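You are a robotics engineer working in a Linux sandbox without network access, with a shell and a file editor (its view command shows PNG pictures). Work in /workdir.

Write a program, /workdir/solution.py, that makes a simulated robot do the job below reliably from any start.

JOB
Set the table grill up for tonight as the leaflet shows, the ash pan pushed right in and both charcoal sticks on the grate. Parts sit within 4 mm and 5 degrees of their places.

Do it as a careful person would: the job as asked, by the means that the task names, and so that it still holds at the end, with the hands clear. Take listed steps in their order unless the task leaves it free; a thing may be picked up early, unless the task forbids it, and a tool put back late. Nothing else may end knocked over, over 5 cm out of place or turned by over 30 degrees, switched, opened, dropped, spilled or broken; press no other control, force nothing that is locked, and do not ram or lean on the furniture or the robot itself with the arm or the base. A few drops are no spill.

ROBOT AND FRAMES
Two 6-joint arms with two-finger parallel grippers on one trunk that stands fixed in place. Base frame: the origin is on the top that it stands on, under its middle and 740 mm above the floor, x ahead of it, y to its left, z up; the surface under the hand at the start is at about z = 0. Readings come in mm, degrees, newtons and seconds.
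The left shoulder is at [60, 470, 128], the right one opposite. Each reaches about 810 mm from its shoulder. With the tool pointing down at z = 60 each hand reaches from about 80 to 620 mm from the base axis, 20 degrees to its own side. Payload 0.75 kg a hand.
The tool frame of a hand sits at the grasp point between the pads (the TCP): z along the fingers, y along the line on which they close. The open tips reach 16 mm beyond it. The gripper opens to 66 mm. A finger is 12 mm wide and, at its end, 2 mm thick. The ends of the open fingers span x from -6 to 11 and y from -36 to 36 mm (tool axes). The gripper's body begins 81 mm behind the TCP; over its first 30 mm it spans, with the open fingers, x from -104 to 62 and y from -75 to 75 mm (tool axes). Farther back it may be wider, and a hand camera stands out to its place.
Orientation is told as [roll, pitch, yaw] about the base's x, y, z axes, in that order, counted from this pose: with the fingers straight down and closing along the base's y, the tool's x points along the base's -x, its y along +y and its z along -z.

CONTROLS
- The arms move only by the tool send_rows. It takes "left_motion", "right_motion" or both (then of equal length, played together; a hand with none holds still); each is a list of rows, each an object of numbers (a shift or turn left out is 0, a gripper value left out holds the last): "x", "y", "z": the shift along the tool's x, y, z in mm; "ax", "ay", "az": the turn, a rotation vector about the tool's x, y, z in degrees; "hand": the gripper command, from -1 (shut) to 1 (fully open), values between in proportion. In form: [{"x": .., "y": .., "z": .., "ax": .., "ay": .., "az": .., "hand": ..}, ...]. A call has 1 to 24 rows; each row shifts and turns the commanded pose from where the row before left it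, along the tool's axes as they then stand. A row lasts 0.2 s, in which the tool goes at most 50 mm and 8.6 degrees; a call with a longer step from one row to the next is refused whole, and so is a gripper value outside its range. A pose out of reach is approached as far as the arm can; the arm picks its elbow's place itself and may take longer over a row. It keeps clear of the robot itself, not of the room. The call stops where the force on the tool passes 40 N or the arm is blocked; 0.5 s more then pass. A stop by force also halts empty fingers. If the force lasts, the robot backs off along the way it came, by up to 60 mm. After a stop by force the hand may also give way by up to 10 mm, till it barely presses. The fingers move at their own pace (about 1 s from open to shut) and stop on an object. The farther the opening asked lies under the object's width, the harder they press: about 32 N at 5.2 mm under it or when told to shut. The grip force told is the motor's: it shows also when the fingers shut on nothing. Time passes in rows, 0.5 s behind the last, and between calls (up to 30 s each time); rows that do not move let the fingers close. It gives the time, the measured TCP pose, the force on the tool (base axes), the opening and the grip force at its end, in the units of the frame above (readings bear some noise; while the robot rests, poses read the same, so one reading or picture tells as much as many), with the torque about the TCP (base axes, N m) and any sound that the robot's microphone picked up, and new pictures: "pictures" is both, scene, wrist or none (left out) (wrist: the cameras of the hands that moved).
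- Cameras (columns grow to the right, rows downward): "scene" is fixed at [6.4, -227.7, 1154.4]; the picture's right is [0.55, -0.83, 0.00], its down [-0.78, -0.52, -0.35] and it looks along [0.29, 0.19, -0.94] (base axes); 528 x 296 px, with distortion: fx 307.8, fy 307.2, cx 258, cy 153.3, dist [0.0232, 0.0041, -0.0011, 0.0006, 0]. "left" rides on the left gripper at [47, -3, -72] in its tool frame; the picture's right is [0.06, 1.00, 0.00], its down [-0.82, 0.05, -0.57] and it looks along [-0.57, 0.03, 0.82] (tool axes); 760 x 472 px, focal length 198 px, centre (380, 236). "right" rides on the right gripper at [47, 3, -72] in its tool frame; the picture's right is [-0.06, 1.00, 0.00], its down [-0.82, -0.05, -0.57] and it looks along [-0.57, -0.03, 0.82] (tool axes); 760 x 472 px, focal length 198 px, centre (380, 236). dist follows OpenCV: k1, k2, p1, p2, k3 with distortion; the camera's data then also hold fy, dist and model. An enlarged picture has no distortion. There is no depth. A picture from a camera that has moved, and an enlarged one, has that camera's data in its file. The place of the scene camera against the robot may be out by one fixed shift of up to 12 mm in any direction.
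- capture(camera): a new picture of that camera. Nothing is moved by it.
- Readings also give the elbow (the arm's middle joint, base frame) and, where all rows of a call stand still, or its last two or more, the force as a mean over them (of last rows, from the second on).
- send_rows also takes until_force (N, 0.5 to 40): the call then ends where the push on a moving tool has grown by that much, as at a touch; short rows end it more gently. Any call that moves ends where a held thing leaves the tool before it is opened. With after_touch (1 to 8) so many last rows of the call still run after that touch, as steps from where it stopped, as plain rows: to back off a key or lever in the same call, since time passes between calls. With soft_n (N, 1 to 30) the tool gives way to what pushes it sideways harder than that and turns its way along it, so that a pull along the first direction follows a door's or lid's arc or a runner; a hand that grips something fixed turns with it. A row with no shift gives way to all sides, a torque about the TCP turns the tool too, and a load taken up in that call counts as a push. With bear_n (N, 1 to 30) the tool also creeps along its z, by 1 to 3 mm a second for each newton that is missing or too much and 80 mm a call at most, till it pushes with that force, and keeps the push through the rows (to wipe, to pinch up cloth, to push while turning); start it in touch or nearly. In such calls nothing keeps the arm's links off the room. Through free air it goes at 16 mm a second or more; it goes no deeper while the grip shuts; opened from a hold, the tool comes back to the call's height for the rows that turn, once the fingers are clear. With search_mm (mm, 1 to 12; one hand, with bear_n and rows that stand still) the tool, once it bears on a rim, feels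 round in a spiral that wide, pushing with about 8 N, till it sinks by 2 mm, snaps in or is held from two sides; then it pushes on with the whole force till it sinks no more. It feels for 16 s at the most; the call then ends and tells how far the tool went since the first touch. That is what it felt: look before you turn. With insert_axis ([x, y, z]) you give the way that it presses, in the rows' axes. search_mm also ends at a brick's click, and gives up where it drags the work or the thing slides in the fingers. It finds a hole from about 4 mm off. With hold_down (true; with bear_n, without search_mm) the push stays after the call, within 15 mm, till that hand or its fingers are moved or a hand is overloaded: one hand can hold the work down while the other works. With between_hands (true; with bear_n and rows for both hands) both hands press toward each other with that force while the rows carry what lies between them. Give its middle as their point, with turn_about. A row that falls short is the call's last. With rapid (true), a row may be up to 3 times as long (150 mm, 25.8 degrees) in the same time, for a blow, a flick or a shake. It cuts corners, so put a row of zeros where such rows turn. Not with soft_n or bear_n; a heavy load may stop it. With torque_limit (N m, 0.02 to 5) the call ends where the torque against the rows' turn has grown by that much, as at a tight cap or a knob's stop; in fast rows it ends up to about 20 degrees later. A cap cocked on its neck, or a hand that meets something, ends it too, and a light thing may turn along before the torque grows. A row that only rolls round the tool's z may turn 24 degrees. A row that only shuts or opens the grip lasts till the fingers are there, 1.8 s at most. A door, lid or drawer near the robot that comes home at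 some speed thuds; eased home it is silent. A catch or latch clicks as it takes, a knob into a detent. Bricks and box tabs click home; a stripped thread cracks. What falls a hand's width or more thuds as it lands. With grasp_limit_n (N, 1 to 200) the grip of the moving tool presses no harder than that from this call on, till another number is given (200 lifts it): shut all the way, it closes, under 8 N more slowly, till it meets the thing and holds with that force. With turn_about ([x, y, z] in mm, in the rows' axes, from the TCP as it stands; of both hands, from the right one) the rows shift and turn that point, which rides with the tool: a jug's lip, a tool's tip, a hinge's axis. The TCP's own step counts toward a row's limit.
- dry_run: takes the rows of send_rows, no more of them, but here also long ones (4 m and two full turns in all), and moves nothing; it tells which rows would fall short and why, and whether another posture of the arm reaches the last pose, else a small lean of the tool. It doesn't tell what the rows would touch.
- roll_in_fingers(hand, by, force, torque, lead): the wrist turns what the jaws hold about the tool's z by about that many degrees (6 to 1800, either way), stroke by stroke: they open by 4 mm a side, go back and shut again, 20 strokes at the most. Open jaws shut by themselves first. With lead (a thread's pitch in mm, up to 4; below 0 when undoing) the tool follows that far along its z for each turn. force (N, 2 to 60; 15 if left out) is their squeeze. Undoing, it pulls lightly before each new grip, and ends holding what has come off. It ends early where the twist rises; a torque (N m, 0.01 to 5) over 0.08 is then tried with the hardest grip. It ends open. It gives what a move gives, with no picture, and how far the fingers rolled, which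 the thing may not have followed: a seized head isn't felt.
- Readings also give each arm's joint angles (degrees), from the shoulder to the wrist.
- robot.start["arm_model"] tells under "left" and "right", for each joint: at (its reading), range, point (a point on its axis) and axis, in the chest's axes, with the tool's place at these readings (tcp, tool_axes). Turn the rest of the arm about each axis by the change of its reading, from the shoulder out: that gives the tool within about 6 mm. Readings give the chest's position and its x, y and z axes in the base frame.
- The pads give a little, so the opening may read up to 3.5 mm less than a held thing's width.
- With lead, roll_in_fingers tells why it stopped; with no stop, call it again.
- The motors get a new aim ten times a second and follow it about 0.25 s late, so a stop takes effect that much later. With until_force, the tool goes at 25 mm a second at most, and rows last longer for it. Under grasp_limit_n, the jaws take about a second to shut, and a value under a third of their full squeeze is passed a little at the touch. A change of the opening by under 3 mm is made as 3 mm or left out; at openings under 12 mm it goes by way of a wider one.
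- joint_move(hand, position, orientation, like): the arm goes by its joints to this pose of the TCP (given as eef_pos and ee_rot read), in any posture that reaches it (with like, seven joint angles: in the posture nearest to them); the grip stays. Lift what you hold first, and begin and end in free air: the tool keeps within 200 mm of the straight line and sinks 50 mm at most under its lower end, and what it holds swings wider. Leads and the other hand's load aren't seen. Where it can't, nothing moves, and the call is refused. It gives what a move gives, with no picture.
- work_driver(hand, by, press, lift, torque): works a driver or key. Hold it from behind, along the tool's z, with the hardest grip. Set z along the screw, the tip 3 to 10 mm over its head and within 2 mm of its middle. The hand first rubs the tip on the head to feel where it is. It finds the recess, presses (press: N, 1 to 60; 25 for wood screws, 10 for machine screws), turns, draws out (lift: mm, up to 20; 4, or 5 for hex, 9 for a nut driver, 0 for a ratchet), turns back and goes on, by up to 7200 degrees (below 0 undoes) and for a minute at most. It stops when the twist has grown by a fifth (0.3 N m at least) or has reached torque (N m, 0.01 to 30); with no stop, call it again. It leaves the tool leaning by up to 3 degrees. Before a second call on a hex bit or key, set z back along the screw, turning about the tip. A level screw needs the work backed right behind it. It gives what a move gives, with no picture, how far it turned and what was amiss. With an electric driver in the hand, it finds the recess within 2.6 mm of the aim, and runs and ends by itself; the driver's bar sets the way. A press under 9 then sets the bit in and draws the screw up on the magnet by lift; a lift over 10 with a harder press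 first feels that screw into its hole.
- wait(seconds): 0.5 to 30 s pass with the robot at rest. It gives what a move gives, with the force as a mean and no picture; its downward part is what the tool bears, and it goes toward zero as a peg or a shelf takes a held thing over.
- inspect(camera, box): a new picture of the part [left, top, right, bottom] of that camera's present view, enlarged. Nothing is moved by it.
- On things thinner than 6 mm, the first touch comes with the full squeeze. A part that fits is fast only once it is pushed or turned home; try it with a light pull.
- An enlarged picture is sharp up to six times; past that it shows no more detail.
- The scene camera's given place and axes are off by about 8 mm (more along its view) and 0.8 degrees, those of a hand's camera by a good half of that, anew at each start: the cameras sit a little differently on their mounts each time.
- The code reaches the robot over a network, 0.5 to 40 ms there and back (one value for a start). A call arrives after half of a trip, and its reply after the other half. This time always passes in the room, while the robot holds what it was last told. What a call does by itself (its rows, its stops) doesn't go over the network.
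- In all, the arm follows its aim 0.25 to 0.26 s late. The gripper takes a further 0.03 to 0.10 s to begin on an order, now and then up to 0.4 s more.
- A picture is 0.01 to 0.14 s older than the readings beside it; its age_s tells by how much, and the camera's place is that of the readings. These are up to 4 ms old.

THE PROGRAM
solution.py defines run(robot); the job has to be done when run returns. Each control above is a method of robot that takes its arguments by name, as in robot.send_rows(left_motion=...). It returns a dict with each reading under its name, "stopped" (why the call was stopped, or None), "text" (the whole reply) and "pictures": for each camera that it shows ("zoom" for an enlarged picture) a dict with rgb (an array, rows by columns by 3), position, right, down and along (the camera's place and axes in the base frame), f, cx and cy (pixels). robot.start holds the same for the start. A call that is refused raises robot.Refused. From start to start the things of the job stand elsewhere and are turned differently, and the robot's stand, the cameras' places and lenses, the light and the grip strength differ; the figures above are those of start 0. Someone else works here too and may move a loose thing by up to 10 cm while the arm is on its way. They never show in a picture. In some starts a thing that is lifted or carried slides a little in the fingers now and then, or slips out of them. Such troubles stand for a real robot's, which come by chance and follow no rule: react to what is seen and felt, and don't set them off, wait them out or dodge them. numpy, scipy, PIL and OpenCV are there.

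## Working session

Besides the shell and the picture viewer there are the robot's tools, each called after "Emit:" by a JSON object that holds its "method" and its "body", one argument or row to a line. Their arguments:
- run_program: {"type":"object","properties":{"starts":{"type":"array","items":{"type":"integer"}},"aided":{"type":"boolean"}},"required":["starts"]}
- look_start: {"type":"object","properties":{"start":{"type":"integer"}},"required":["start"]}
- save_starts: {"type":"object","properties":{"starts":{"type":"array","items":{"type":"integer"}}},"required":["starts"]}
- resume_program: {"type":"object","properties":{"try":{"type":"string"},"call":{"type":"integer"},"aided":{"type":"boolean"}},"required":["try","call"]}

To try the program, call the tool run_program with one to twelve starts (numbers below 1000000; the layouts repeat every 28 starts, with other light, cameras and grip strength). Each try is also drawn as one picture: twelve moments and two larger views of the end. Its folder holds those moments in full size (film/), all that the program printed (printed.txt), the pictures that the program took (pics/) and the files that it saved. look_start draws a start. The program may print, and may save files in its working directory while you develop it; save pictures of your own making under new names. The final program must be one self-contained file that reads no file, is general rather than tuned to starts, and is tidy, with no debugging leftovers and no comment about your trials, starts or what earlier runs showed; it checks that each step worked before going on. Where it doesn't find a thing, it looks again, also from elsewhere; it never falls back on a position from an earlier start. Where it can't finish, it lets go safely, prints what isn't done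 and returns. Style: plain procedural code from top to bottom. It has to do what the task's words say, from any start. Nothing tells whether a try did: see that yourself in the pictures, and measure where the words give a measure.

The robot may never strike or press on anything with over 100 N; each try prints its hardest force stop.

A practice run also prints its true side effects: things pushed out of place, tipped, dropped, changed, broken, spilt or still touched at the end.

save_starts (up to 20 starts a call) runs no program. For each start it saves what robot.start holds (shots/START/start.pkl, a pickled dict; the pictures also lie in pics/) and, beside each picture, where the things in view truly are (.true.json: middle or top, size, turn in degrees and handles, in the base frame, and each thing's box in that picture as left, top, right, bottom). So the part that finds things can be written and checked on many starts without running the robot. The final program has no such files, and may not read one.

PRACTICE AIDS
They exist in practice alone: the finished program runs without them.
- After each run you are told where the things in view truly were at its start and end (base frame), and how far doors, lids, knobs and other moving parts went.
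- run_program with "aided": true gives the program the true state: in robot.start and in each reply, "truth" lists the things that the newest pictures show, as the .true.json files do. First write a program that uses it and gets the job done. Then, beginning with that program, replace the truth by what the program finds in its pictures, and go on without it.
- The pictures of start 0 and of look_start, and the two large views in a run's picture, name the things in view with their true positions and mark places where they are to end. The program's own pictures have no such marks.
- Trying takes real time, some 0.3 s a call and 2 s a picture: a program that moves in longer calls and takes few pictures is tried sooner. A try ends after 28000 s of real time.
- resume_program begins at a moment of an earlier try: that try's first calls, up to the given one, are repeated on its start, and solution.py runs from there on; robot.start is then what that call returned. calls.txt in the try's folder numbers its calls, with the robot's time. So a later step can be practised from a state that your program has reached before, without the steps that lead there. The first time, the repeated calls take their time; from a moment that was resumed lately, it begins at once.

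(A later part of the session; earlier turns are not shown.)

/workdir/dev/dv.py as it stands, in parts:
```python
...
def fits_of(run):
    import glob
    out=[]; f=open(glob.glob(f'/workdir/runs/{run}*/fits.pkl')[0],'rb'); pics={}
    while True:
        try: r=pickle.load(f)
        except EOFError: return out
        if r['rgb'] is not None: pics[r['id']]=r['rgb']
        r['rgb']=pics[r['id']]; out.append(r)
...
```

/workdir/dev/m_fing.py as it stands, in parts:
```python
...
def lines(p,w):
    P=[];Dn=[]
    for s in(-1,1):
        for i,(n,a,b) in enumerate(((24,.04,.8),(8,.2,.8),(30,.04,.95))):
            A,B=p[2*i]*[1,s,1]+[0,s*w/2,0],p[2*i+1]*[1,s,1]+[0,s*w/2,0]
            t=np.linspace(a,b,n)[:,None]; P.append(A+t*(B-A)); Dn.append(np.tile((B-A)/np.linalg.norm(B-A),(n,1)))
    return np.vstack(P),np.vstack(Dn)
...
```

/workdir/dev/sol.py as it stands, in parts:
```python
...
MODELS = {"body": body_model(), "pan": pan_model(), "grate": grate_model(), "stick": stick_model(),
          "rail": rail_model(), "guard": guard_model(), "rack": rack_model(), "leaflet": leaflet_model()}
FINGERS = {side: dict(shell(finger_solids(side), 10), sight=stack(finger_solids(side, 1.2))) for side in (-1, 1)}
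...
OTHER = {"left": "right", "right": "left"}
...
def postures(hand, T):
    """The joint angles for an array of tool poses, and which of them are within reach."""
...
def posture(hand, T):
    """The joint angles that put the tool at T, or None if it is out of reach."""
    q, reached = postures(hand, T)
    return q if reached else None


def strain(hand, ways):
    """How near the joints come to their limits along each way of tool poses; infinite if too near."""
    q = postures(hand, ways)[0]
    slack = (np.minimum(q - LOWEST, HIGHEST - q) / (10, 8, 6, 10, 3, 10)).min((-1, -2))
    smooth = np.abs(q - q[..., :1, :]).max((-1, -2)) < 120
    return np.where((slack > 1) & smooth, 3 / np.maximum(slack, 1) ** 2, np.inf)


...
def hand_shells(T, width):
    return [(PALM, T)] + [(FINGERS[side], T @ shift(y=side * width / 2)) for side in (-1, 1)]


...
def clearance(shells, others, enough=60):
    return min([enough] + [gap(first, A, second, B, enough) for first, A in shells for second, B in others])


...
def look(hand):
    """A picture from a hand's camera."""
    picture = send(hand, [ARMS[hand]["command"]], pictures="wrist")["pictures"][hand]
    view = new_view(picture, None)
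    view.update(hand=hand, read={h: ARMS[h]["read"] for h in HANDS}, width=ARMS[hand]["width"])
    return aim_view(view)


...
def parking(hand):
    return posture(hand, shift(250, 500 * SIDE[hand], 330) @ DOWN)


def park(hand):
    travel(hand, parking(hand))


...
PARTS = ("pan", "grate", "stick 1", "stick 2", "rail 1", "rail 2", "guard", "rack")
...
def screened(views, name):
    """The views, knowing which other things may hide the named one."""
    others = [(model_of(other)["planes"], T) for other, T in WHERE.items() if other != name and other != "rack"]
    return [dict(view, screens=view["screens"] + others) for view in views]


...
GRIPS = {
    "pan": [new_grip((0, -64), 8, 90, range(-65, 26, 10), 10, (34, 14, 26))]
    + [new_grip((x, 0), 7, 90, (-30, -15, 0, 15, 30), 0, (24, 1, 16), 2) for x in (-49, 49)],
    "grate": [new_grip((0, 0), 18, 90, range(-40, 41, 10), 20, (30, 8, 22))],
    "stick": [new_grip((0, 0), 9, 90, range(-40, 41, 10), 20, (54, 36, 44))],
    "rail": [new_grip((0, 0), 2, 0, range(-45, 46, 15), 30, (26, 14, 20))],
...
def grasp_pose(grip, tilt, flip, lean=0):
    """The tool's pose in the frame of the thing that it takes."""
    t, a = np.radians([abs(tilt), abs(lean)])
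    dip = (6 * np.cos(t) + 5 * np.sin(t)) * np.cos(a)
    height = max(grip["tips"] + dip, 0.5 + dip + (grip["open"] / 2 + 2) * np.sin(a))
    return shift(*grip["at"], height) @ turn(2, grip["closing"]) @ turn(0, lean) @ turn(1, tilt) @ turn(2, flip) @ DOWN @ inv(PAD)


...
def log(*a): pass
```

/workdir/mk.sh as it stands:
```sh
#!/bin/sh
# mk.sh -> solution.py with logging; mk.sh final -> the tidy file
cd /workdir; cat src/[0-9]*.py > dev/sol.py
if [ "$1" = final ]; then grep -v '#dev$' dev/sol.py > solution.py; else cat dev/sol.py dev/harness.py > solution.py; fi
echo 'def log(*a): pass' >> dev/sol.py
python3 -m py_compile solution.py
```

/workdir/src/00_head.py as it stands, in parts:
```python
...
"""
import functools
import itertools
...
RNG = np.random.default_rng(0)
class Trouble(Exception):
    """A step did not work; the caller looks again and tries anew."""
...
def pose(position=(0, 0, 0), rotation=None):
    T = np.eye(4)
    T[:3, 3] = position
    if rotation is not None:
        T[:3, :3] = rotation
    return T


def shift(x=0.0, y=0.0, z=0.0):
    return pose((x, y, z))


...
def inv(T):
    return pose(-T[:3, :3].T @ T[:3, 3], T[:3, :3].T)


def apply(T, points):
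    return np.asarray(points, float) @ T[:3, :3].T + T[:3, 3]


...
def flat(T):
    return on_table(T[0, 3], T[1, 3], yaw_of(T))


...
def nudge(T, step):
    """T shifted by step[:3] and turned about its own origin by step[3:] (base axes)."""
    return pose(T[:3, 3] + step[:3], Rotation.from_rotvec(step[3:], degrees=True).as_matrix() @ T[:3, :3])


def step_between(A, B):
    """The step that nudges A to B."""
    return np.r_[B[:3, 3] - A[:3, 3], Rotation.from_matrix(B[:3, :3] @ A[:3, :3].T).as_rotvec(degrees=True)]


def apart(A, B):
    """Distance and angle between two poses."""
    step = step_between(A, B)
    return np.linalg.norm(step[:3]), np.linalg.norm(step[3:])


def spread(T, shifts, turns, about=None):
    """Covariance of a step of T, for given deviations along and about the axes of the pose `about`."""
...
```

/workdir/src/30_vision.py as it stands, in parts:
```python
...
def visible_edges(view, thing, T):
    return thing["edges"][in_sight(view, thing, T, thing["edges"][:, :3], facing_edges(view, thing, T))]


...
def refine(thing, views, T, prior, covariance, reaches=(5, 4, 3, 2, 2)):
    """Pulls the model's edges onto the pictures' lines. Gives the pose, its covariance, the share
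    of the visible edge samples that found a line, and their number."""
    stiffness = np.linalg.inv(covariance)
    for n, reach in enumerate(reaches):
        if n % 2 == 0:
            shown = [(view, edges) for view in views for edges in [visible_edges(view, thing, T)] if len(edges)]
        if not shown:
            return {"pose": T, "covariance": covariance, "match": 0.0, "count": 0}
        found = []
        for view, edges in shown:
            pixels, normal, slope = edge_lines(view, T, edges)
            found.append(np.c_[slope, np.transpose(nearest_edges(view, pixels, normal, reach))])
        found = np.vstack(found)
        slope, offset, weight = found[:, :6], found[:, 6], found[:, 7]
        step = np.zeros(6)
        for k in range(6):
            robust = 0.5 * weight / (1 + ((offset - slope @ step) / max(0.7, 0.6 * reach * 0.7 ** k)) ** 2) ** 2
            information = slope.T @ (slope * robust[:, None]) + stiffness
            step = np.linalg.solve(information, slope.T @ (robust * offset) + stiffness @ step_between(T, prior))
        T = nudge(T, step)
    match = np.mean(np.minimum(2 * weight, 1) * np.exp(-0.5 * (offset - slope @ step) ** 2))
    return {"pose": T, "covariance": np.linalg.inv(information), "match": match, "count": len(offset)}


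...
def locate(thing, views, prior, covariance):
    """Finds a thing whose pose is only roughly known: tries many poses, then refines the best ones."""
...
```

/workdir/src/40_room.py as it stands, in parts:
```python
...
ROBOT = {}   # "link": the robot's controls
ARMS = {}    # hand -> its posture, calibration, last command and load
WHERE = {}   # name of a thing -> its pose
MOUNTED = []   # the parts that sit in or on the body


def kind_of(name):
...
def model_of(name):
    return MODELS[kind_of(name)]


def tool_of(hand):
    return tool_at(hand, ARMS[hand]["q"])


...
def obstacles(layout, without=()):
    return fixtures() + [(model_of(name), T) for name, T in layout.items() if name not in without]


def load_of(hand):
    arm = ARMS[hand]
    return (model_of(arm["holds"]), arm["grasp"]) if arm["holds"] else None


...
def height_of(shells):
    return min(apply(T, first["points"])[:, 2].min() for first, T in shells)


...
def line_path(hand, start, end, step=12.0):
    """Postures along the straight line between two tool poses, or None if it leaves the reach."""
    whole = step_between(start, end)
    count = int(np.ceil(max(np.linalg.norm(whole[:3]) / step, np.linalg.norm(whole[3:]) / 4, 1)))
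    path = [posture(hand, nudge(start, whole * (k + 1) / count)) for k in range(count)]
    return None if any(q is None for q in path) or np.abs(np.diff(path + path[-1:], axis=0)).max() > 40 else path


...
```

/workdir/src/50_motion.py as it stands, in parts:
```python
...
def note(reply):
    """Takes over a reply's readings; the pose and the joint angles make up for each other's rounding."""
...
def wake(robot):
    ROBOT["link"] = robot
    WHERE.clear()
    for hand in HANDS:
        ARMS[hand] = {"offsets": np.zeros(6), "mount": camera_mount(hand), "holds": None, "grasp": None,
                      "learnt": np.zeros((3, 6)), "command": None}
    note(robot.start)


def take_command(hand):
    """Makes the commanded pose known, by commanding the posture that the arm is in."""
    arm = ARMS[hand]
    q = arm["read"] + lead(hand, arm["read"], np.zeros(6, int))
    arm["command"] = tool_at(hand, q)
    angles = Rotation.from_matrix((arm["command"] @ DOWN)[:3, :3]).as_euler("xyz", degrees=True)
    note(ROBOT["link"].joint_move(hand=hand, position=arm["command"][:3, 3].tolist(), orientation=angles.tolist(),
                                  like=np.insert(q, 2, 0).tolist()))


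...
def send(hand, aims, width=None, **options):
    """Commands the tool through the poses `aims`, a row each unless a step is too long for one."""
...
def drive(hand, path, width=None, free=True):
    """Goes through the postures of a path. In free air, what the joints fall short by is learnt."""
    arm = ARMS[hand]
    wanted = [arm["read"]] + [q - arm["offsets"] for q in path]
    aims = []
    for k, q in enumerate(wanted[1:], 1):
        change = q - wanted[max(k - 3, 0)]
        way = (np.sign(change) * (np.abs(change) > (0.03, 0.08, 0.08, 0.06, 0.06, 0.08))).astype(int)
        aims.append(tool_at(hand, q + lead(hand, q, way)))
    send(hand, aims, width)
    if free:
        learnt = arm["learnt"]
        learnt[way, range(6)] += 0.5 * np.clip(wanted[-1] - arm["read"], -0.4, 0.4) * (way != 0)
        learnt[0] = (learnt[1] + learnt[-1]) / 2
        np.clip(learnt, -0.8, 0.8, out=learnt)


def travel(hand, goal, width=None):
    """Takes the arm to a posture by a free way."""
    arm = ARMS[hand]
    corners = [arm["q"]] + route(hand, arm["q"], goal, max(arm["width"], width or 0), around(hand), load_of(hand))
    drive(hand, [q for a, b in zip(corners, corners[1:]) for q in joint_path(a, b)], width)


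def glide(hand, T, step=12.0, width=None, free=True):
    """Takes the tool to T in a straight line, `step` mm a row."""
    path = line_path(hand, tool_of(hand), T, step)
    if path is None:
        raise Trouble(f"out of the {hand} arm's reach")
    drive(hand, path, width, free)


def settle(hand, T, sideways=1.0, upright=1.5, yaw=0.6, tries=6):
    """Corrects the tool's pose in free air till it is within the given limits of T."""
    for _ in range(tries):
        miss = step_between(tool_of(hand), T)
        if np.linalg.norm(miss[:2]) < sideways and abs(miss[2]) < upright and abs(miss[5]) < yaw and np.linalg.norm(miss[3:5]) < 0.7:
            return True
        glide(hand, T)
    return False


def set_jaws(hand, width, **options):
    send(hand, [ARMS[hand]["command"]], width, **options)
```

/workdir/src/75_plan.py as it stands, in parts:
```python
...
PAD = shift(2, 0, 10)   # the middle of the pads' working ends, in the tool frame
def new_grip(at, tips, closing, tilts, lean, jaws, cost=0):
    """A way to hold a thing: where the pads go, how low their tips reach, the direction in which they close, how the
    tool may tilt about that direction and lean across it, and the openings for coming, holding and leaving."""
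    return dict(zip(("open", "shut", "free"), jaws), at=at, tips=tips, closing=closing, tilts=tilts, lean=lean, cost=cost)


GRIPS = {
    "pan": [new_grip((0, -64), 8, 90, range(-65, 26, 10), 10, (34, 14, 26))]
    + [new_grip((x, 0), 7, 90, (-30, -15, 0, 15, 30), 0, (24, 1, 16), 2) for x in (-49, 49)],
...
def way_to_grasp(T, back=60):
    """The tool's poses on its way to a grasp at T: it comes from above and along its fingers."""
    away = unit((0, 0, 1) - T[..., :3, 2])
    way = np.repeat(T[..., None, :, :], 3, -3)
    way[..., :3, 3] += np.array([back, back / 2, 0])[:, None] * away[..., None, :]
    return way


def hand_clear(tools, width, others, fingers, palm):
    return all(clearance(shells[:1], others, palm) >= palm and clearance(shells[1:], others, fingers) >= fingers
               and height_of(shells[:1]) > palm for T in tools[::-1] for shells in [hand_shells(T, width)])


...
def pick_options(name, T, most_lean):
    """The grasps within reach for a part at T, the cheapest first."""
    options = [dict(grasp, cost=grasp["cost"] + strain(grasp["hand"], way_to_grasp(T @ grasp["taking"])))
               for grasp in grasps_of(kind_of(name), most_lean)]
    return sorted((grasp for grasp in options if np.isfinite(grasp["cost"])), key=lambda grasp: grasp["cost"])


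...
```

View /workdir/start0/pics/000_scene.png

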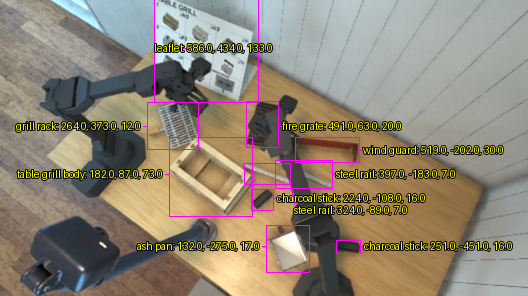

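```bash
cd /workdir; cat runs/020_start48/log.txt | cut -c1-150 | head -90; cat runs/020_start48/printed.txt | tail -20
```

```text
44 t126 plan pan right False [ 0.1 -0.3 -1. ]
46 t161 observe pan #1 0.82/221 [-0.4  1.   1.3  0.2  0.1 -0.3]
48 t163 observe pan #2 0.78/149 [-0.5 -0.1  0.1 -0.1 -0.1 -0.6]
49 t165 at grasp pan [0.7 1.5 2.  0.3 0.2 0.5]
50 t166 observe pan #3 0.79/150 [ 0.4  5.9 -0.7  0.2  0.  -1. ]
51 t167 shut pan [-0.8 -5.1  2.5] 14.1
54 t170 load pan #4 0.76/73 [ 0.   0.3 -0.3 -0.6  0.8 -0.3]
57 t179 load pan #5 0.71/74 [ 0.  -1.  -4.4 -3.5 -0.4  0.1]
57 t179 miss pan 0
59 t183 down pan [ 0.7 -0.  -0.   0.2 -0.1  0.1] [-0.9  0.3 12.5]
63 t188 observe pan #6 0.81/120 [ 0.   0.9 -0.2  0.  -0.2 -0.1]
63 t188 left pan 0
63 t188 plan pan right True [ 0.   0.3 -1. ]
65 t191 observe pan #7 0.81/232 [ 0.4  0.2 -0.2 -0.  -0.   0.2]
67 t194 observe pan #8 0.82/159 [-0.1 -0.5  0.9 -0.1 -0.1  0.2]
68 t196 at grasp pan [ 0.9 -0.5  1.2 -0.2 -0.1 -0.1]
69 t196 observe pan #9 0.82/134 [-0.2 -0.3  0.7 -0.1 -0.1  0.1]
70 t198 shut pan [ 0.5 -0.7  0.3] 13.3
73 t201 load pan #10 0.82/75 [ 0.4  0.2  0.9  0.  -1.  -0.2]
75 t207 load pan #11 0.80/75 [-0.1 -0.6  0.5  0.1  0.4 -0.1]
75 t207 observe body #11 0.70/83 [ 1.6 -1.2  0.3 -0.  -0.2 -0. ]
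75 t207 miss pan [  2.4 141.6  -1.2   0.1  -0.8  -0.1]
77 t209 load pan #12 0.80/75 [-0.1 -0.3  0.2 -0.1  0.1  0. ]
77 t209 observe body #12 0.67/70 [ 0.3 -0.1  0.3  0.  -0.1 -0. ]
77 t209 miss pan [  1.5 125.7  -2.2   0.1   0.   -0.1]
85 t216 settled pan [-1.  -1.2 -1.6 -0.4  0.5 -0. ]
87 t223 down pan [ 2.1 -0.1 -0.2  0.1 -0.  -0. ] [-7.4 -9.6  3.9]
88 t224 load pan #13 0.64/45 [ 0.2 -0.1  0.9  0.5 -0.2 -0.1]
88 t224 observe body #13 0.79/52 [-1.2  1.6  0.2  0.1  0.1  0.1]
88 t224 miss pan [-3.2  1.5 -0.5 -0.4  0.3  0.1]
92 t229 observe body #14 0.91/171 [-0.1 -0.  -0.1 -0.   0.1 -0.1]
92 t229 observe pan #14 0.83/91 [ 0.   0.5 -1.  -0.3 -0.  -0.4]
92 t229 left pan [-3.2  0.8  0.3 -0.2  0.4  0.4]
92 t229 plan grate left True [-0.  -0.3 -0.9]
95 t239 observe grate #15 0.84/615 [-0.1 -0.4 -0.4  0.6  0.4 -0. ]
97 t242 observe grate #16 0.83/558 [ 0.1  0.2 -0.1 -0.   0.1 -0.1]
98 t244 at grasp grate [ 0.2  0.7  1.5  0.2  0.2 -0.2]
99 t245 observe grate #17 0.79/442 [ 0.2 -0.3 -0.3 -0.2 -0.   0. ]
100 t246 shut grate [1.4 0.  0.5] 7.8
103 t249 load grate #18 0.79/432 [-0.5 -0.2  0.5 -1.2  0.2  0. ]
106 t260 load grate #19 0.73/435 [-0.   0.1 -0.1  0.3  0.1 -0. ]
106 t260 observe body #19 0.83/122 [-2.1  0.6 -0.2 -0.2  0.1 -0.1]
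106 t260 miss grate [ -1.8  -0.6 -78.4  -1.9  -0.5   0.3]
108 t262 load grate #20 0.75/425 [ 0.   0.2 -2.9  0.4 -0.1  0.1]
108 t262 observe body #20 0.91/166 [ 0.  -0.4 -0.1 -0.1  0.2  0. ]
108 t262 miss grate [ -0.7  -2.8 -61.8  -1.3  -0.2  -0.1]
116 t269 settled grate [ 0.1  1.  -2.6  0.4 -0.  -0.2]
118 t272 down grate [-0.1 -0.8 -0.2 -0.3 -0.  -0. ] [ 4.3 -7.8  9.7]
119 t273 load grate #21 0.72/182 [-0.1 -0.3  0.  -0.2  0.3  0. ]
119 t273 observe body #21 0.96/89 [-0.5 -0.6 -0.6 -0.   0.2 -0. ]
119 t273 miss grate [-0.3  0.8 -0.4  0.4 -0.1 -0. ]
123 t278 observe body #22 0.92/193 [ 0.1  0.5  0.4 -0.  -0.2  0.1]
123 t278 observe grate #22 0.81/440 [ 0.2  0.6  2.5  0.1 -0.1 -0.3]
123 t278 left grate [-0.6 -0.2 -0.4  0.2 -0.3  0.2]
123 t278 plan stick 1 right True [ 0.  0. -1.]
128 t296 observe stick 1 #23 0.82/170 [ 0.3 -1.4 -0.3  0.1 -0.   0.2]
130 t298 observe stick 1 #24 0.77/170 [-0.3  0.1  0.3  0.1 -0.   0. ]
131 t300 at grasp stick 1 [-0.7  0.3  0.1  0.2  0.  -0.3]
132 t301 observe stick 1 #25 0.87/170 [ 0.2  0.1  0.1  0.  -0.  -0. ]
133 t302 shut stick 1 [ 0.3  0.5 -0.5] 34.8
136 t306 load stick 1 #26 0.80/163 [-0.2 -0.2  0.   0.1  0.2 -0.1]
139 t315 load stick 1 #27 0.68/163 [-0.  -0.2  0.1 -0.1 -0.1 -0.1]
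139 t315 observe body #27 0.90/184 [ 1.9 -0.3  0.2  0.5 -0.2  0.1]
139 t315 miss stick 1 [  1.   -1.4 -76.8   0.7  -0.1  -0.1]
141 t319 load stick 1 #28 0.73/163 [ 0.1  0.   0.4 -0.1 -0.2  0.1]
141 t319 observe body #28 0.71/80 [ 0.3 -0.  -0.2 -0.1 -0.2 -0. ]
141 t319 miss stick 1 [ 1.1 -0.2 -8.3  0.2 -0.4 -0. ]
144 t321 settled stick 1 [ 0.4  0.2 -0.4  0.1 -0.1  0.1]
145 t323 down stick 1 [ 0.8 -0.1  1.4  0.1 -0.3 -0.1] [3.9 4.2 9.3]
146 t324 load stick 1 #29 0.77/163 [-0.1 -0.1  0.2 -0.3  0.1 -0.1]
146 t324 observe body #29 0.69/72 [ 0.  -1.   0.1  0.  -0.   0.4]
146 t324 miss stick 1 [-0.9 -0.5 -1.5  0.1  0.1  0.6]
150 t329 observe body #30 0.87/150 [-0.2  0.8 -0.1 -0.   0.  -0.4]
150 t329 observe stick 1 #30 0.64/170 [-3.5 -0.7 -0.6  0.1 -0.1  0.2]
150 t329 left stick 1 [ 0.9  1.8 -1.3  0.2  0.5  0.1]
150 t329 plan stick 2 right False [ 0.   0.2 -1. ]
153 t339 observe stick 2 #31 0.78/170 [-1.  -0.6  0.2 -0.1  0.1 -0.5]
155 t342 observe stick 2 #32 0.75/170 [ 0.2  0.3  0.3 -0.1  0.1  0. ]
156 t344 at grasp stick 2 [ 1.2  0.6  1.2 -0.1  0.  -0.2]
157 t344 observe stick 2 #33 0.79/170 [-0.2 -0.1  0.3 -0.1  0.1  0. ]
158 t346 shut stick 2 [-0.3 -1.1  0.7] 34.8
161 t349 load stick 2 #34 0.70/158 [ 0.1 -0.9  0.2 -0.5  0.1 -0.1]
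163 t355 load stick 2 #35 0.88/158 [ 0.  -0.1  0.1 -0.  -0.1 -0. ]
163 t355 miss stick 2 0
165 t359 down stick 2 [ 0.3 -0.8  0.3 -0.1 -0.2 -0. ] [ 1.6  0.1 13.3]
169 t364 observe stick 2 #36 0.91/170 [-0.1  0.  -0.5 -0.1  0.   0.1]
169 t364 left stick 2 0
169 t364 plan stick 2 right False [ 0.  0. -1.]
171 t367 observe stick 2 #37 0.92/170 [ 0.2 -0.2  0.2 -0.1  0.  -0. ]
173 t369 observe stick 2 #38 0.80/170 [-0.  -0.1  0.3 -0.1  0.  -0.1]
Traceback (most recent call last):
  File "solution.py", line 1511, in run
    try: _run(robot)
         ~~~~^^^^^^^
  File "solution.py", line 1480, in run
    mount(name)
    ~~~~~^^^^^^
  File "solution.py", line 1469, in mount
    pick(name, plan)
    ~~~~^^^^^^^^^^^^
  File "solution.py", line 1397, in pick
    raise Trouble(f"the {name} is not where it was")
<run_path>.Trouble: the rack is not where it was
```

```bash
cd /workdir; cat runs/020_start48/log.txt | cut -c1-150 | tail -78 | grep -v "observe\|load"; cat runs/020_start48/calls.txt | sed -n '75,93p' | cut -c1-250
```

```text
226 t443 plan rail 1 right True [ 0.  0. -1.]
231 t454 at grasp rail 1 [ 0.3  0.1  0.6 -0.   0.1 -0. ]
233 t456 shut rail 1 [ 0.4 -0.2 -0.2] 13.3
239 t468 miss rail 1 [  0.4   0.7 -29.    0.2   0.2  -0.2]
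241 t470 miss rail 1 [-0.3  0.9 -8.8  0.   0.2 -0.1]
242 t471 settled rail 1 [-0.1 -0.2 -1.3 -0.   0.5  0.1]
243 t473 down rail 1 [ 0.9  0.  -0.4  0.2 -0.2  0. ] [0.9 2.2 4.7]
244 t473 miss rail 1 [-0.7 -0.2  0.9 -0.3  0.6  0.1]
248 t478 left rail 1 [-1.1 -0.   1.1 -0.4  0.7  0.1]
248 t478 plan rail 2 right True [ 0.  0. -1.]
253 t489 at grasp rail 2 [ 0.7 -0.2 -0.   0.2 -0.3 -0. ]
255 t491 shut rail 2 [-0.5 -0.4 -0.1] 13.3
262 t509 miss rail 2 [ -2.8  -0.3 -32.2  -0.2   0.4  -0.2]
264 t511 miss rail 2 [-1.7  0.9 -8.3  0.1  0.1  0.2]
270 t516 settled rail 2 [ 0.1 -0.3 -0.8 -0.1  0.1 -0. ]
271 t518 down rail 2 [ 1.2  0.1  3.7  0.5  0.  -0.1] [ 6.2 11.2 10.9]
272 t518 miss rail 2 [-0.8 -0.7 -3.9 -0.4 -1.9  0.3]
276 t523 left rail 2 [-3.3 -0.1 -1.4 -0.6 -1.3  0.2]
276 t523 plan guard right False [-0.3  0.1 -1. ]
282 t536 at grasp guard [ 0.7  1.2 -0.5 -0.1 -0.2  0.1]
284 t538 shut guard [-1.5  0.2 -1.7] 3.0
290 t553 miss guard 0
292 t557 down guard [ 0.5  1.7  1.9  0.3 -0.2 -0.1] [-0.7 -0.8  9. ]
296 t562 left guard 0
296 t562 plan guard right True [ 0.5  0.  -0.9]
301 t571 at grasp guard [ 1.2  0.3  1.1 -0.  -0.2 -0.1]
303 t573 shut guard [ 0.3 -1.1  0.3] 2.6
310 t592 miss guard [  0.1  -0.2 -40.8   0.3  -0.3   0.1]
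312 t595 miss guard [ -0.4  -0.4 -17.3   0.7  -0.4   0.2]
314 t596 settled guard [-0.1  0.5  0.   0.2 -0.1 -0.1]
315 t599 down guard [-0.5  0.1  1.   0.5 -0.1  0. ] [ 5.5 21.1  4.7]
316 t600 miss guard [ 0.3 -0.1 -0.7 -0.   0.   0.1]
320 t605 left guard [ 0.3  0.  -0.8  0.1 -0.1 -0. ]
320 t605 plan rack left False [ 0.  0. -1.]
324 t619 cpu 75.658236101
75 208.6 s send_rows
76 209.3 s send_rows
77 210.3 s send_rows
78 211.1 s send_rows
79 211.8 s send_rows
80 212.6 s send_rows
81 213.4 s send_rows
82 214.2 s send_rows
83 214.9 s send_rows
84 215.6 s send_rows
85 218.4 s send_rows
86 223.2 s send_rows
87 223.9 s send_rows
88 225.9 s send_rows
89 227.5 s send_rows
90 228.6 s send_rows
91 229.3 s send_rows
92 234.4 s send_rows
93 238.6 s send_rows
```

View /workdir/runs/020_start48/film.png

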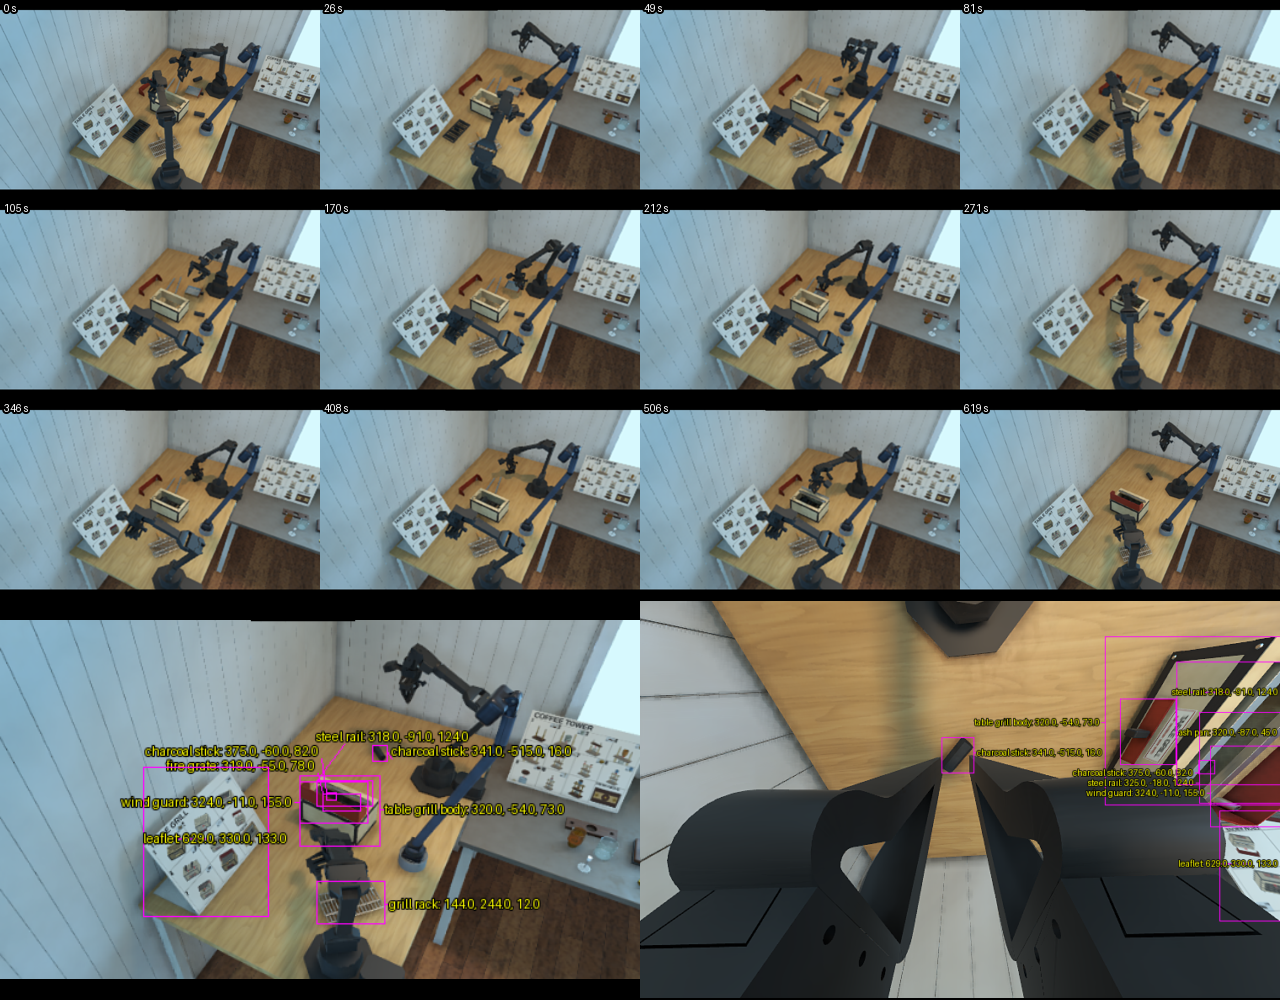

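```bash
cd /workdir/dev; python3 -c "
from dv import *
F=fits_of('020'); last={}
for r in F:
    for t in r['truth'] or []:
        if 'rack' in t['name'] or 'body' in t['name'] or 'pan' in t['name']:
            k=(tuple(t['centre']),t['yaw'])
            if last.get(t['name'],(0,))[0]!=k: print(r['id'],t['name'],k,'prev seen',last.get(t['name'],(0,0))[1],r['tool'][:3,3])
            last[t['name']]=(k,r['id'])
print(F[0]['truth'][0]); print(F[-1]['where']['rack'][:3,3])
"
```

```text
1 table grill body ((320.0, -54.0, 73.0), -6.0) prev seen 0 [ 173.35 -339.88   84.78]
1 ash pan ((222.0, -344.0, 17.0), -87.0) prev seen 0 [ 173.35 -339.88   84.78]
1 grill rack ((225.0, 243.0, 12.0), 53.0) prev seen 0 [ 173.35 -339.88   84.78]
3 ash pan ((227.0, -344.0, 17.0), -88.0) prev seen 2 [ 166.85 -340.48   26.99]
4 ash pan ((229.0, -345.0, 68.0), -88.0) prev seen 3 [ 167.62 -342.84   79.35]
5 ash pan ((252.0, -317.0, 68.0), 34.0) prev seen 4 [ 289.26 -363.59   82.53]
6 ash pan ((251.0, -316.0, 17.0), 34.0) prev seen 5 [ 286.93 -362.86   66.35]
10 ash pan ((248.0, -320.0, 71.0), 34.0) prev seen 9 [ 286.2  -367.02   80.57]
11 ash pan ((301.0, -228.0, 46.0), -5.0) prev seen 10 [ 295.93 -284.93   54.93]
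12 ash pan ((303.0, -212.0, 47.0), -5.0) prev seen 11 [ 298.1  -268.91   55.9 ]
13 ash pan ((320.0, -87.0, 45.0), -6.0) prev seen 12 [ 312.06 -143.81   53.34]
85 grill rack ((144.0, 244.0, 12.0), 47.0) prev seen 84 [195.   260.48  85.06]
{'name': 'table grill body', 'centre': [320.0, -54.0, 73.0], 'size': [250.0, 150.0, 146.0], 'yaw': -6.0, 'tilt': 0, 'foot_top_z': [0.0, 146.0]}
[188.08 266.42  -0.85]
```

```bash
cd /workdir; ./mk.sh; cd dev; python3 -c "
from dv import *
for kind in GRIPS:
  for grip in GRIPS[kind]:
    print(kind,grip['at'])
    for flip in (0,180):
      row=[]
      for tilt in grip['tilts']:
        T=grasp_pose(grip,tilt,flip); o=[(MODELS[kind],np.eye(4))]
        sh=hand_shells(T,grip['open']); s2=hand_shells(T,grip['shut']+2)
        row.append('%d:%.1f/%.1f/%.0f'%(tilt,clearance(sh[1:],o),clearance(s2[1:],o),clearance(sh[:1],o)))
      print('   ',flip,' '.join(row))
"
```

```text
pan (0, -64)
    0 -65:7.9/1.1/57 -55:7.7/1.1/60 -45:7.7/1.1/60 -35:8.0/1.1/53 -25:8.4/1.1/48 -15:6.9/1.1/51 -5:2.9/1.1/56 5:-0.4/0.0/57 15:-0.3/0.2/55 25:-0.2/-0.3/40
    180 -65:7.9/1.1/49 -55:7.7/1.1/52 -45:7.7/1.1/54 -35:8.0/1.1/60 -25:8.4/1.1/56 -15:9.1/1.1/60 -5:6.8/1.1/60 5:3.2/1.1/53 15:-0.3/-0.0/46 25:-0.2/-0.3/38
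pan (-49, 0)
    0 -30:-10.3/-7.7/28 -15:-9.6/-7.2/40 0:-7.0/-6.4/57 15:-9.6/-7.6/60 30:-10.3/-7.7/46
    180 -30:-10.3/-7.7/40 -15:-9.6/-7.6/58 0:-7.0/-6.4/60 15:-9.6/-7.2/51 30:-10.3/-7.7/30
pan (49, 0)
    0 -30:-10.3/-7.7/28 -15:-9.6/-7.2/40 0:-7.0/-6.4/57 15:-9.6/-7.6/60 30:-10.3/-7.7/46
    180 -30:-10.3/-7.7/40 -15:-9.6/-7.6/58 0:-7.0/-6.4/60 15:-9.6/-7.2/51 30:-10.3/-7.7/30
grate (0, 0)
    0 -40:8.0/1.1/43 -30:9.1/1.1/42 -20:10.0/1.1/46 -10:10.0/1.1/53 0:10.0/1.1/60 10:10.0/1.1/60 20:9.6/1.1/58 30:8.5/1.1/53 40:7.9/1.1/55
    180 -40:7.9/1.1/55 -30:8.5/1.1/53 -20:9.6/1.1/58 -10:10.0/1.1/60 0:10.0/1.1/60 10:10.0/1.1/53 20:10.0/1.1/46 30:9.1/1.1/42 40:8.0/1.1/43
stick (0, 0)
    0 -40:7.9/1.0/30 -30:8.6/1.5/35 -20:9.0/1.5/43 -10:9.3/1.6/51 0:9.6/1.6/60 10:9.3/1.6/58 20:8.9/1.5/55 30:8.6/1.5/48 40:7.9/1.0/43
    180 -40:7.9/1.0/43 -30:8.6/1.5/48 -20:8.9/1.5/55 -10:9.3/1.6/58 0:9.6/1.6/60 10:9.3/1.6/51 20:9.0/1.5/43 30:8.6/1.5/35 40:7.9/1.0/30
rail (0, 0)
    0 -45:5.7/1.0/9 -30:5.8/1.0/26 -15:5.5/1.0/47 0:5.8/1.0/60 15:5.5/1.0/60 30:5.8/1.0/31 45:5.7/1.0/18
    180 -45:5.7/1.0/18 -30:5.8/1.0/31 -15:5.5/1.0/60 0:5.8/1.0/60 15:5.5/1.0/47 30:5.8/1.0/26 45:5.7/1.0/9
guard (0, 28.6)
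    0 -45:13.6/1.1/-1 -30:13.6/1.1/16 -15:13.6/1.1/37 0:13.6/1.1/60 15:13.6/1.1/53 30:13.6/1.1/24 45:13.6/1.1/5
    180 -45:13.6/1.1/5 -30:13.6/1.1/24 -15:13.6/1.1/53 0:13.6/1.1/60 15:13.6/1.1/37 30:13.6/1.1/16 45:13.6/1.1/-1
rack (0, -6)
    0 -30:-1.2/-1.2/25 -20:-0.8/-0.8/38 -10:-0.1/-0.1/52 0:0.4/0.4/60 10:-0.3/-0.3/60 20:-1.3/-1.3/60 30:-0.6/-0.6/53
    180 -30:-0.6/-0.6/28 -20:-1.3/-1.3/53 -10:-0.3/-0.3/60 0:0.4/0.4/60 10:-0.1/-0.1/60 20:-0.8/-0.8/52 30:-1.2/-1.2/37
```

```bash
cd /workdir; cp -r src /tmp/src_bak1; python3 - <<'EOF'
import re
def sub(f,a,b,cnt=1):
    s=open('src/'+f).read(); assert a in s,(f,a); open('src/'+f,'w').write(s.replace(a,b,cnt))
sub('75_plan.py','new_grip((0, -64), 8, 90, range(-65, 26, 10), 10, (34, 14, 26))','new_grip((0, -66), 8, 90, range(-60, 1, 10), 10, (34, 14, 26))')
# worst-section match
sub('30_vision.py','''    """Pulls the model's edges onto the pictures' lines. Gives the pose, its covariance, the share
    of the visible edge samples that found a line, and their number."""''','''    """Pulls the model's edges onto the pictures' lines. Gives the pose, its covariance, the number of visible
    edge samples, the share of them that found a line ("match"), and that share at the thing's worst end."""''')
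sub('30_vision.py','"match": 0.0, "count": 0}','"match": 0.0, "worst": 0.0, "count": 0}')
sub('30_vision.py','''    match = np.mean(np.minimum(2 * weight, 1) * np.exp(-0.5 * (offset - slope @ step) ** 2))
    return {"pose": T, "covariance": np.linalg.inv(information), "match": match, "count": len(offset)}''','''    hits = np.minimum(2 * weight, 1) * np.exp(-0.5 * (offset - slope @ step) ** 2)
    low, high = thing["edges"][:, :2].min(0), thing["edges"][:, :2].max(0)
    where = (np.vstack([edges[:, :2] for _, edges in shown]) - low) / (high - low)
    worst = min([hits[end].mean() for end in np.hstack([where < 0.15, where > 0.85]).T if end.sum() >= 12], default=hits.mean())
    return {"pose": T, "covariance": np.linalg.inv(information), "match": hits.mean(), "worst": worst, "count": len(hits)}''')
sub('50_motion.py','''    note(ROBOT["link"].joint_move(hand=hand, position=arm["command"][:3, 3].tolist(), orientation=angles.tolist(),
                                  like=np.insert(q, 2, 0).tolist()))''','''    with contextlib.suppress(ROBOT["link"].Refused):
        note(ROBOT["link"].joint_move(hand=hand, position=arm["command"][:3, 3].tolist(), orientation=angles.tolist(),
                                      like=np.insert(q, 2, 0).tolist()))''')
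sub('00_head.py','import functools','import contextlib\nimport functools')
sub('50_motion.py','''    WHERE.clear()
''','''    WHERE.clear()
    MOUNTED.clear()
    FAILED.clear()
''')
sub('50_motion.py','''"learnt": np.zeros((3, 6)), "command": None}''','''"learnt": np.zeros((3, 6)), "command": None, "plan": None, "exit": None}''')
sub('40_room.py','''MOUNTED = []   # the parts that sit in or on the body
''','''MOUNTED = []   # the parts that sit in or on the body
FAILED = []   # (hand, tool pose) of the grasps that did not work
''')
s=open('src/50_motion.py').read()
a=s.index('def settle('); b=s.index('def set_jaws')
s=s[:a]+'''def ease(hand, T, stretch=14.0):
    """Takes the tool slowly to T in short stretches; False as soon as something holds it back."""
    start = tool_of(hand)
    whole = step_between(start, T)
    count = int(np.linalg.norm(whole[:3]) / stretch) + 1
    for k in range(count):
        aim = nudge(start, whole * (k + 1) / count)
        glide(hand, aim, 4, free=False)
        log("ease", step_between(tool_of(hand), aim), ARMS[hand]["force"])  #dev
        if apart(tool_of(hand), aim)[0] > 6:
            return False
    return True


def misfit(thing, A, B):
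    """How far a thing's points at A lie from those at B at most: across, and in height."""
    moves = np.abs(apply(A, thing["points"]) - apply(B, thing["points"]))
    return np.hypot(moves[:, 0], moves[:, 1]).max(), moves[:, 2].max()


def settle(hand, T, limit, tries=4):
    """Corrects the tool's pose in free air till its load, or else its fingers, are within `limit` of where T has them."""
    thing, grasp = load_of(hand) or (FINGERS[1], np.eye(4))
    for _ in range(tries):
        across, height = misfit(thing, tool_of(hand) @ inv(grasp), T @ inv(grasp))
        if across < limit and height < 2.5:
            break
        glide(hand, T)


'''+s[b:]
s=s.replace('''    send(hand, aims, width)
    if free:''','''    send(hand, aims, width)
    drove(hand, wanted, way, free)  #dev
    if free:''')
open('src/50_motion.py','w').write(s)
sub('75_plan.py','''    options = [dict(grasp, cost=grasp["cost"] + strain(grasp["hand"], way_to_grasp(T @ grasp["taking"])))
               for grasp in grasps_of(kind_of(name), most_lean)]''','''    options = [dict(grasp, cost=grasp["cost"] + strain(grasp["hand"], way_to_grasp(tool))
                    + 5 * sum(hand == grasp["hand"] and max(apart(tool, other)) < 15 for hand, other in FAILED))
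               for grasp in grasps_of(kind_of(name), most_lean) for tool in [T @ grasp["taking"]]]''')
EOF
cat > src/80_handle.py <<'EOF'
# ---------------------------------------------------------------- handling the parts

PRECISION = {"pan": 1.2, "grate": 1.3, "stick": 1.5, "rail": 0.7, "guard": 0.9, "rack": 1.0}   # how closely a part is lined up
PUSH_HOME = {"pan": (0, 4, -1.5)}   # how far beyond its seat a part is commanded, if not just downward


def set_place(name, T):
    """Notes where a thing is; what is mounted goes with the body."""
    if name == "body":
        for other in MOUNTED:
            WHERE[other] = T @ inv(WHERE["body"]) @ WHERE[other]
    WHERE[name] = T


def loose_parts():
    return [name for name in PARTS if name not in MOUNTED]


def fit_near(views, name, T, doubt):
    """Fits a resting thing that should lie within about `doubt` of T."""
    thing = model_of(name)
    fit = locate(thing, screened(views, name), T, spread(T, (doubt, doubt, 2), (0.6, 0.6, doubt * 50 / thing["radius"])))
    log("observe", name, fit, T, views[0])  #dev
    return fit


def convincing(fit):
    return fit["match"] > 0.5 and fit["worst"] > 0.2 and fit["count"] >= 15


def observe(view, name, doubt):
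    """Corrects a resting thing's pose from a view."""
    fit = fit_near([view], name, WHERE[name], doubt)
    if not convincing(fit):
        raise Trouble(f"the {name} is not where it was")
    set_place(name, fit["pose"])


def in_good_view(view, name, T):
    """Whether a view shows enough of a thing at T to tell if it is there."""
    thing = model_of(name)
    shown = len(visible_edges(screened([view], name)[0], thing, T))
    return shown > max(20, 0.15 * len(thing["edges"])) and apart(view["camera"], T)[0] < 450


def watch(view, shells, but):
    """Makes sure that none of the loose parts near some shells has been moved."""
    for name in loose_parts():
        if name != but and clearance([(model_of(name), WHERE[name])], shells, 100) < 100 and in_good_view(view, name, WHERE[name]) \
                and fit_near([view], name, WHERE[name], 4)["match"] < 0.45:
            raise Trouble(f"the {name} is not where it was")


def observe_load(view):
    """Corrects, from a hand's own view, how its load sits in the fingers."""
    arm, tool = ARMS[view["hand"]], tool_of(view["hand"])
    name = arm["holds"]
    T, thing, views, fit = WHERE[name], model_of(name), screened([view], name), {"match": -1}
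    for shifts, turns in (((1.5, 0.7, 1.5), (2, 3, 1.5)), ((7, 1, 7), (6, 12, 3)), ((10, 1, 10), (8, 30, 4))):
        if fit["match"] < 0.55 or turns[1] < 30:
            wider = locate(thing, views, T, spread(T, shifts, turns, tool @ PAD))
            fit = wider if wider["match"] > fit["match"] + 0.08 else fit
    log("load", name, fit, T, view)  #dev
    if fit["match"] < 0.42:
        raise Trouble(f"the {name} is not in the {view['hand']} hand as it should be")
    arm["grasp"], WHERE[name] = inv(fit["pose"]) @ tool, fit["pose"]


def go_to(hand, T, width=None):
    """Takes the tool to T by a free way, with the other arm out of it."""
    other, q = OTHER[hand], posture(hand, T)
    if q is None:
        raise Trouble(f"out of the {hand} arm's reach")
    if np.abs(ARMS[other]["q"] - parking(other)).max() > 8:
        park(other)
    travel(hand, q, width)


def take_hold(name, plan):
    """Shuts the fingers on a resting thing; gives the tool's pose in the thing's frame."""
    hand, taking = plan["hand"], plan["taking"]
    arm, hover = ARMS[hand], way_to_grasp(WHERE[name] @ taking)[0]
    go_to(hand, hover, 66 if hand_clear([hover], 66, obstacles(WHERE), 10, 0) else plan["open"])
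    arm["plan"], arm["exit"] = plan, hover
    view = look(hand)
    observe(view, name, 6)
    watch(view, hand_shells(WHERE[name] @ taking, plan["open"]), name)
    glide(hand, way_to_grasp(WHERE[name] @ taking)[1], 8, plan["open"])
    observe(look(hand), name, 2)
    settle(hand, way_to_grasp(WHERE[name] @ taking)[1], 1.5)
    FAILED.append((hand, WHERE[name] @ taking))
    if not ease(hand, WHERE[name] @ taking, 16):
        raise Trouble(f"the {hand} hand did not get to the {name}")
    observe(look(hand), name, 1.5)
    miss = step_between(taking, inv(WHERE[name]) @ tool_of(hand))[:3]
    set_jaws(hand, 0)
    log("shut", name, miss, arm["width"])  #dev
    if abs(arm["width"] - plan["shut"]) > 4:
        raise Trouble(f"the {name} was not gripped")
    FAILED.pop()
    closing = plan["held"][:3, 1]
    return pose(miss - closing * (closing @ miss)) @ plan["held"]


def pick(name, plan):
    hand = plan["hand"]
    arm = ARMS[hand]
    arm["grasp"] = take_hold(name, plan)
    arm["holds"], arm["exit"] = name, shift(z=55) @ tool_of(hand)
    glide(hand, shift(z=10) @ tool_of(hand), 4, free=False)
    back_out(hand)
    observe_load(look(hand))


def back_out(hand):
    """Takes the hand from where it works back into free air."""
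    goal, ARMS[hand]["exit"] = ARMS[hand]["exit"], None
    if goal is not None:
        glide(hand, goal, 8, free=False)


def let_go(hand):
    """Takes the strain off the arm, opens the fingers and draws them back."""
    arm = ARMS[hand]
    arm["holds"] = None
    glide(hand, tool_of(hand), free=False)
    set_jaws(hand, arm["plan"]["free"])
    arm["exit"], nearer, _ = way_to_grasp(tool_of(hand), 45)
    glide(hand, nearer, 5, free=False)
    back_out(hand)


def put_down(name, plan):
    """Sets the held part on the table, where the plan's way ends."""
    hand, way = plan["hand"], plan["way"]
    arm = ARMS[hand]

    def grasp():
        return arm["grasp"] if apart(arm["grasp"], plan["held"])[1] < 8 else plan["held"]

    go_to(hand, shift(z=max(0, -height_of([(model_of(name), way[-1] @ grasp() @ inv(arm["grasp"]))]))) @ way[0] @ grasp())
    view = look(hand)
    with contextlib.suppress(Trouble):
        observe_load(view)
    arm["exit"] = tool_of(hand)
    glide(hand, way[1] @ grasp(), 6, free=False)
    ease(hand, shift(z=-2) @ way[2] @ grasp())
    let_go(hand)
    WHERE[name] = way[2]
    observe(look(hand), name, 4)


def put_in(name, plan):
    """Takes the held part along the plan's way to its seat, guided by pictures of both it and the body."""
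    hand, kind, way = plan["hand"], kind_of(name), inv(WHERE["body"]) @ plan["way"]
    arm, thing = ARMS[hand], model_of(name)

    def aim(place, offset=np.zeros(6)):
        return WHERE["body"] @ nudge(place, offset) @ arm["grasp"]

    def look_again(doubt):
        view = look(hand)
        observe_load(view)
        observe(view, "body", doubt)
        return view

    go_to(hand, aim(way[0]))
    watch(look_again(5), [(thing, WHERE[name])], name)
    tools = np.array([aim(place) for place in way])
    if not postures(hand, tools)[1].all() or not hand_clear(tools, plan["shut"], obstacles(WHERE, [name]), -2, 2):
        raise Trouble(f"the {name} sits badly in the fingers")
    glide(hand, aim(way[0]))
    arm["exit"] = aim(way[0])
    for k, place in enumerate(way[1:-1]):
        if not (ease(hand, aim(place)) if k else glide(hand, aim(place), 6) or True):
            raise Trouble(f"the {name} caught on its way in")
        look_again(1.5)
        settle(hand, aim(place), PRECISION[kind])
        log("settled", name, step_between(tool_of(hand), aim(place)))  #dev
    offset = np.zeros(6)
    for attempt in range(8):
        ease(hand, aim(shift(*PUSH_HOME.get(kind, (0, 0, -2))) @ way[-1], offset), 30)
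        look_again(1.5)
        place = inv(WHERE["body"]) @ WHERE[name]
        miss = step_between(place, way[-1])
        log("down", name, miss, np.array(misfit(thing, place, way[-1])))  #dev
        if np.linalg.norm(miss[:2]) < 2.2 and misfit(thing, place, way[-1])[1] < 4:
            let_go(hand)
            return way[-1]
        offset = np.clip(0.5 * offset + 0.7 * miss + (attempt > 0) * RNG.normal(size=6) * (0.8, 0.6, 0, 0, 0, 0.2), -3, 3) * (1, 1, 0, 0, 0, 0.5)
        glide(hand, aim(shift(z=4) @ way[-2] if kind != "pan" else way[-2], offset), 4, free=False)
    raise Trouble(f"the {name} did not go into its seat")


def sits(name, seat, view):
    """Whether a view shows a part in a seat of the body."""
    observe(view, "body", 3)
    fit = fit_near([view], name, WHERE["body"] @ seat, 2)
    miss = step_between(inv(WHERE["body"]) @ fit["pose"], seat)
    log("sits", name, miss)  #dev
    return convincing(fit) and np.linalg.norm(miss[:3]) < 3.2 and np.linalg.norm(miss[3:]) < 3


def draw_body(stroke):
    """Slides the body along a stroke by one of its walls. The arm is soft, so the command leads by what the tool lags."""
    hand, moves = stroke["hand"], inv(stroke["path"][0]) @ stroke["path"]
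    grasp = take_hold("body", stroke)
    path, lag, last = WHERE["body"] @ moves, np.zeros(6), tool_of(hand)
    for B in list(path[1:]) + [path[-1]] * 2:
        aim = nudge(B @ grasp, lag)
        postures_on = line_path(hand, last, aim, 6)
        if postures_on is None:
            break
        drive(hand, postures_on, free=False)
        behind = step_between(tool_of(hand), B @ grasp)
        log("tow", behind, ARMS[hand]["force"])  #dev
        set_place("body", flat(tool_of(hand) @ inv(grasp)))
        last, lag = aim, np.clip(lag + 0.6 * behind, -35, 35) * (1, 1, 0, 0, 0, 0)
    glide(hand, tool_of(hand), free=False)
    set_place("body", flat(tool_of(hand) @ inv(grasp)))
    let_go(hand)
    B, view = WHERE["body"], look(hand)
    set_place("body", flat(locate(MODELS["body"], screened([view], "body"), B, spread(B, (4, 4, 2), (0.5, 0.5, 8), B @ pose(grasp[:3, 3])))["pose"]))
    observe(view, "body", 3)
    set_place("body", flat(WHERE["body"]))
    log("towed", step_between(path[-1], WHERE["body"]), step_between(B, WHERE["body"]))  #dev
EOF
```

```text
(no output)
```

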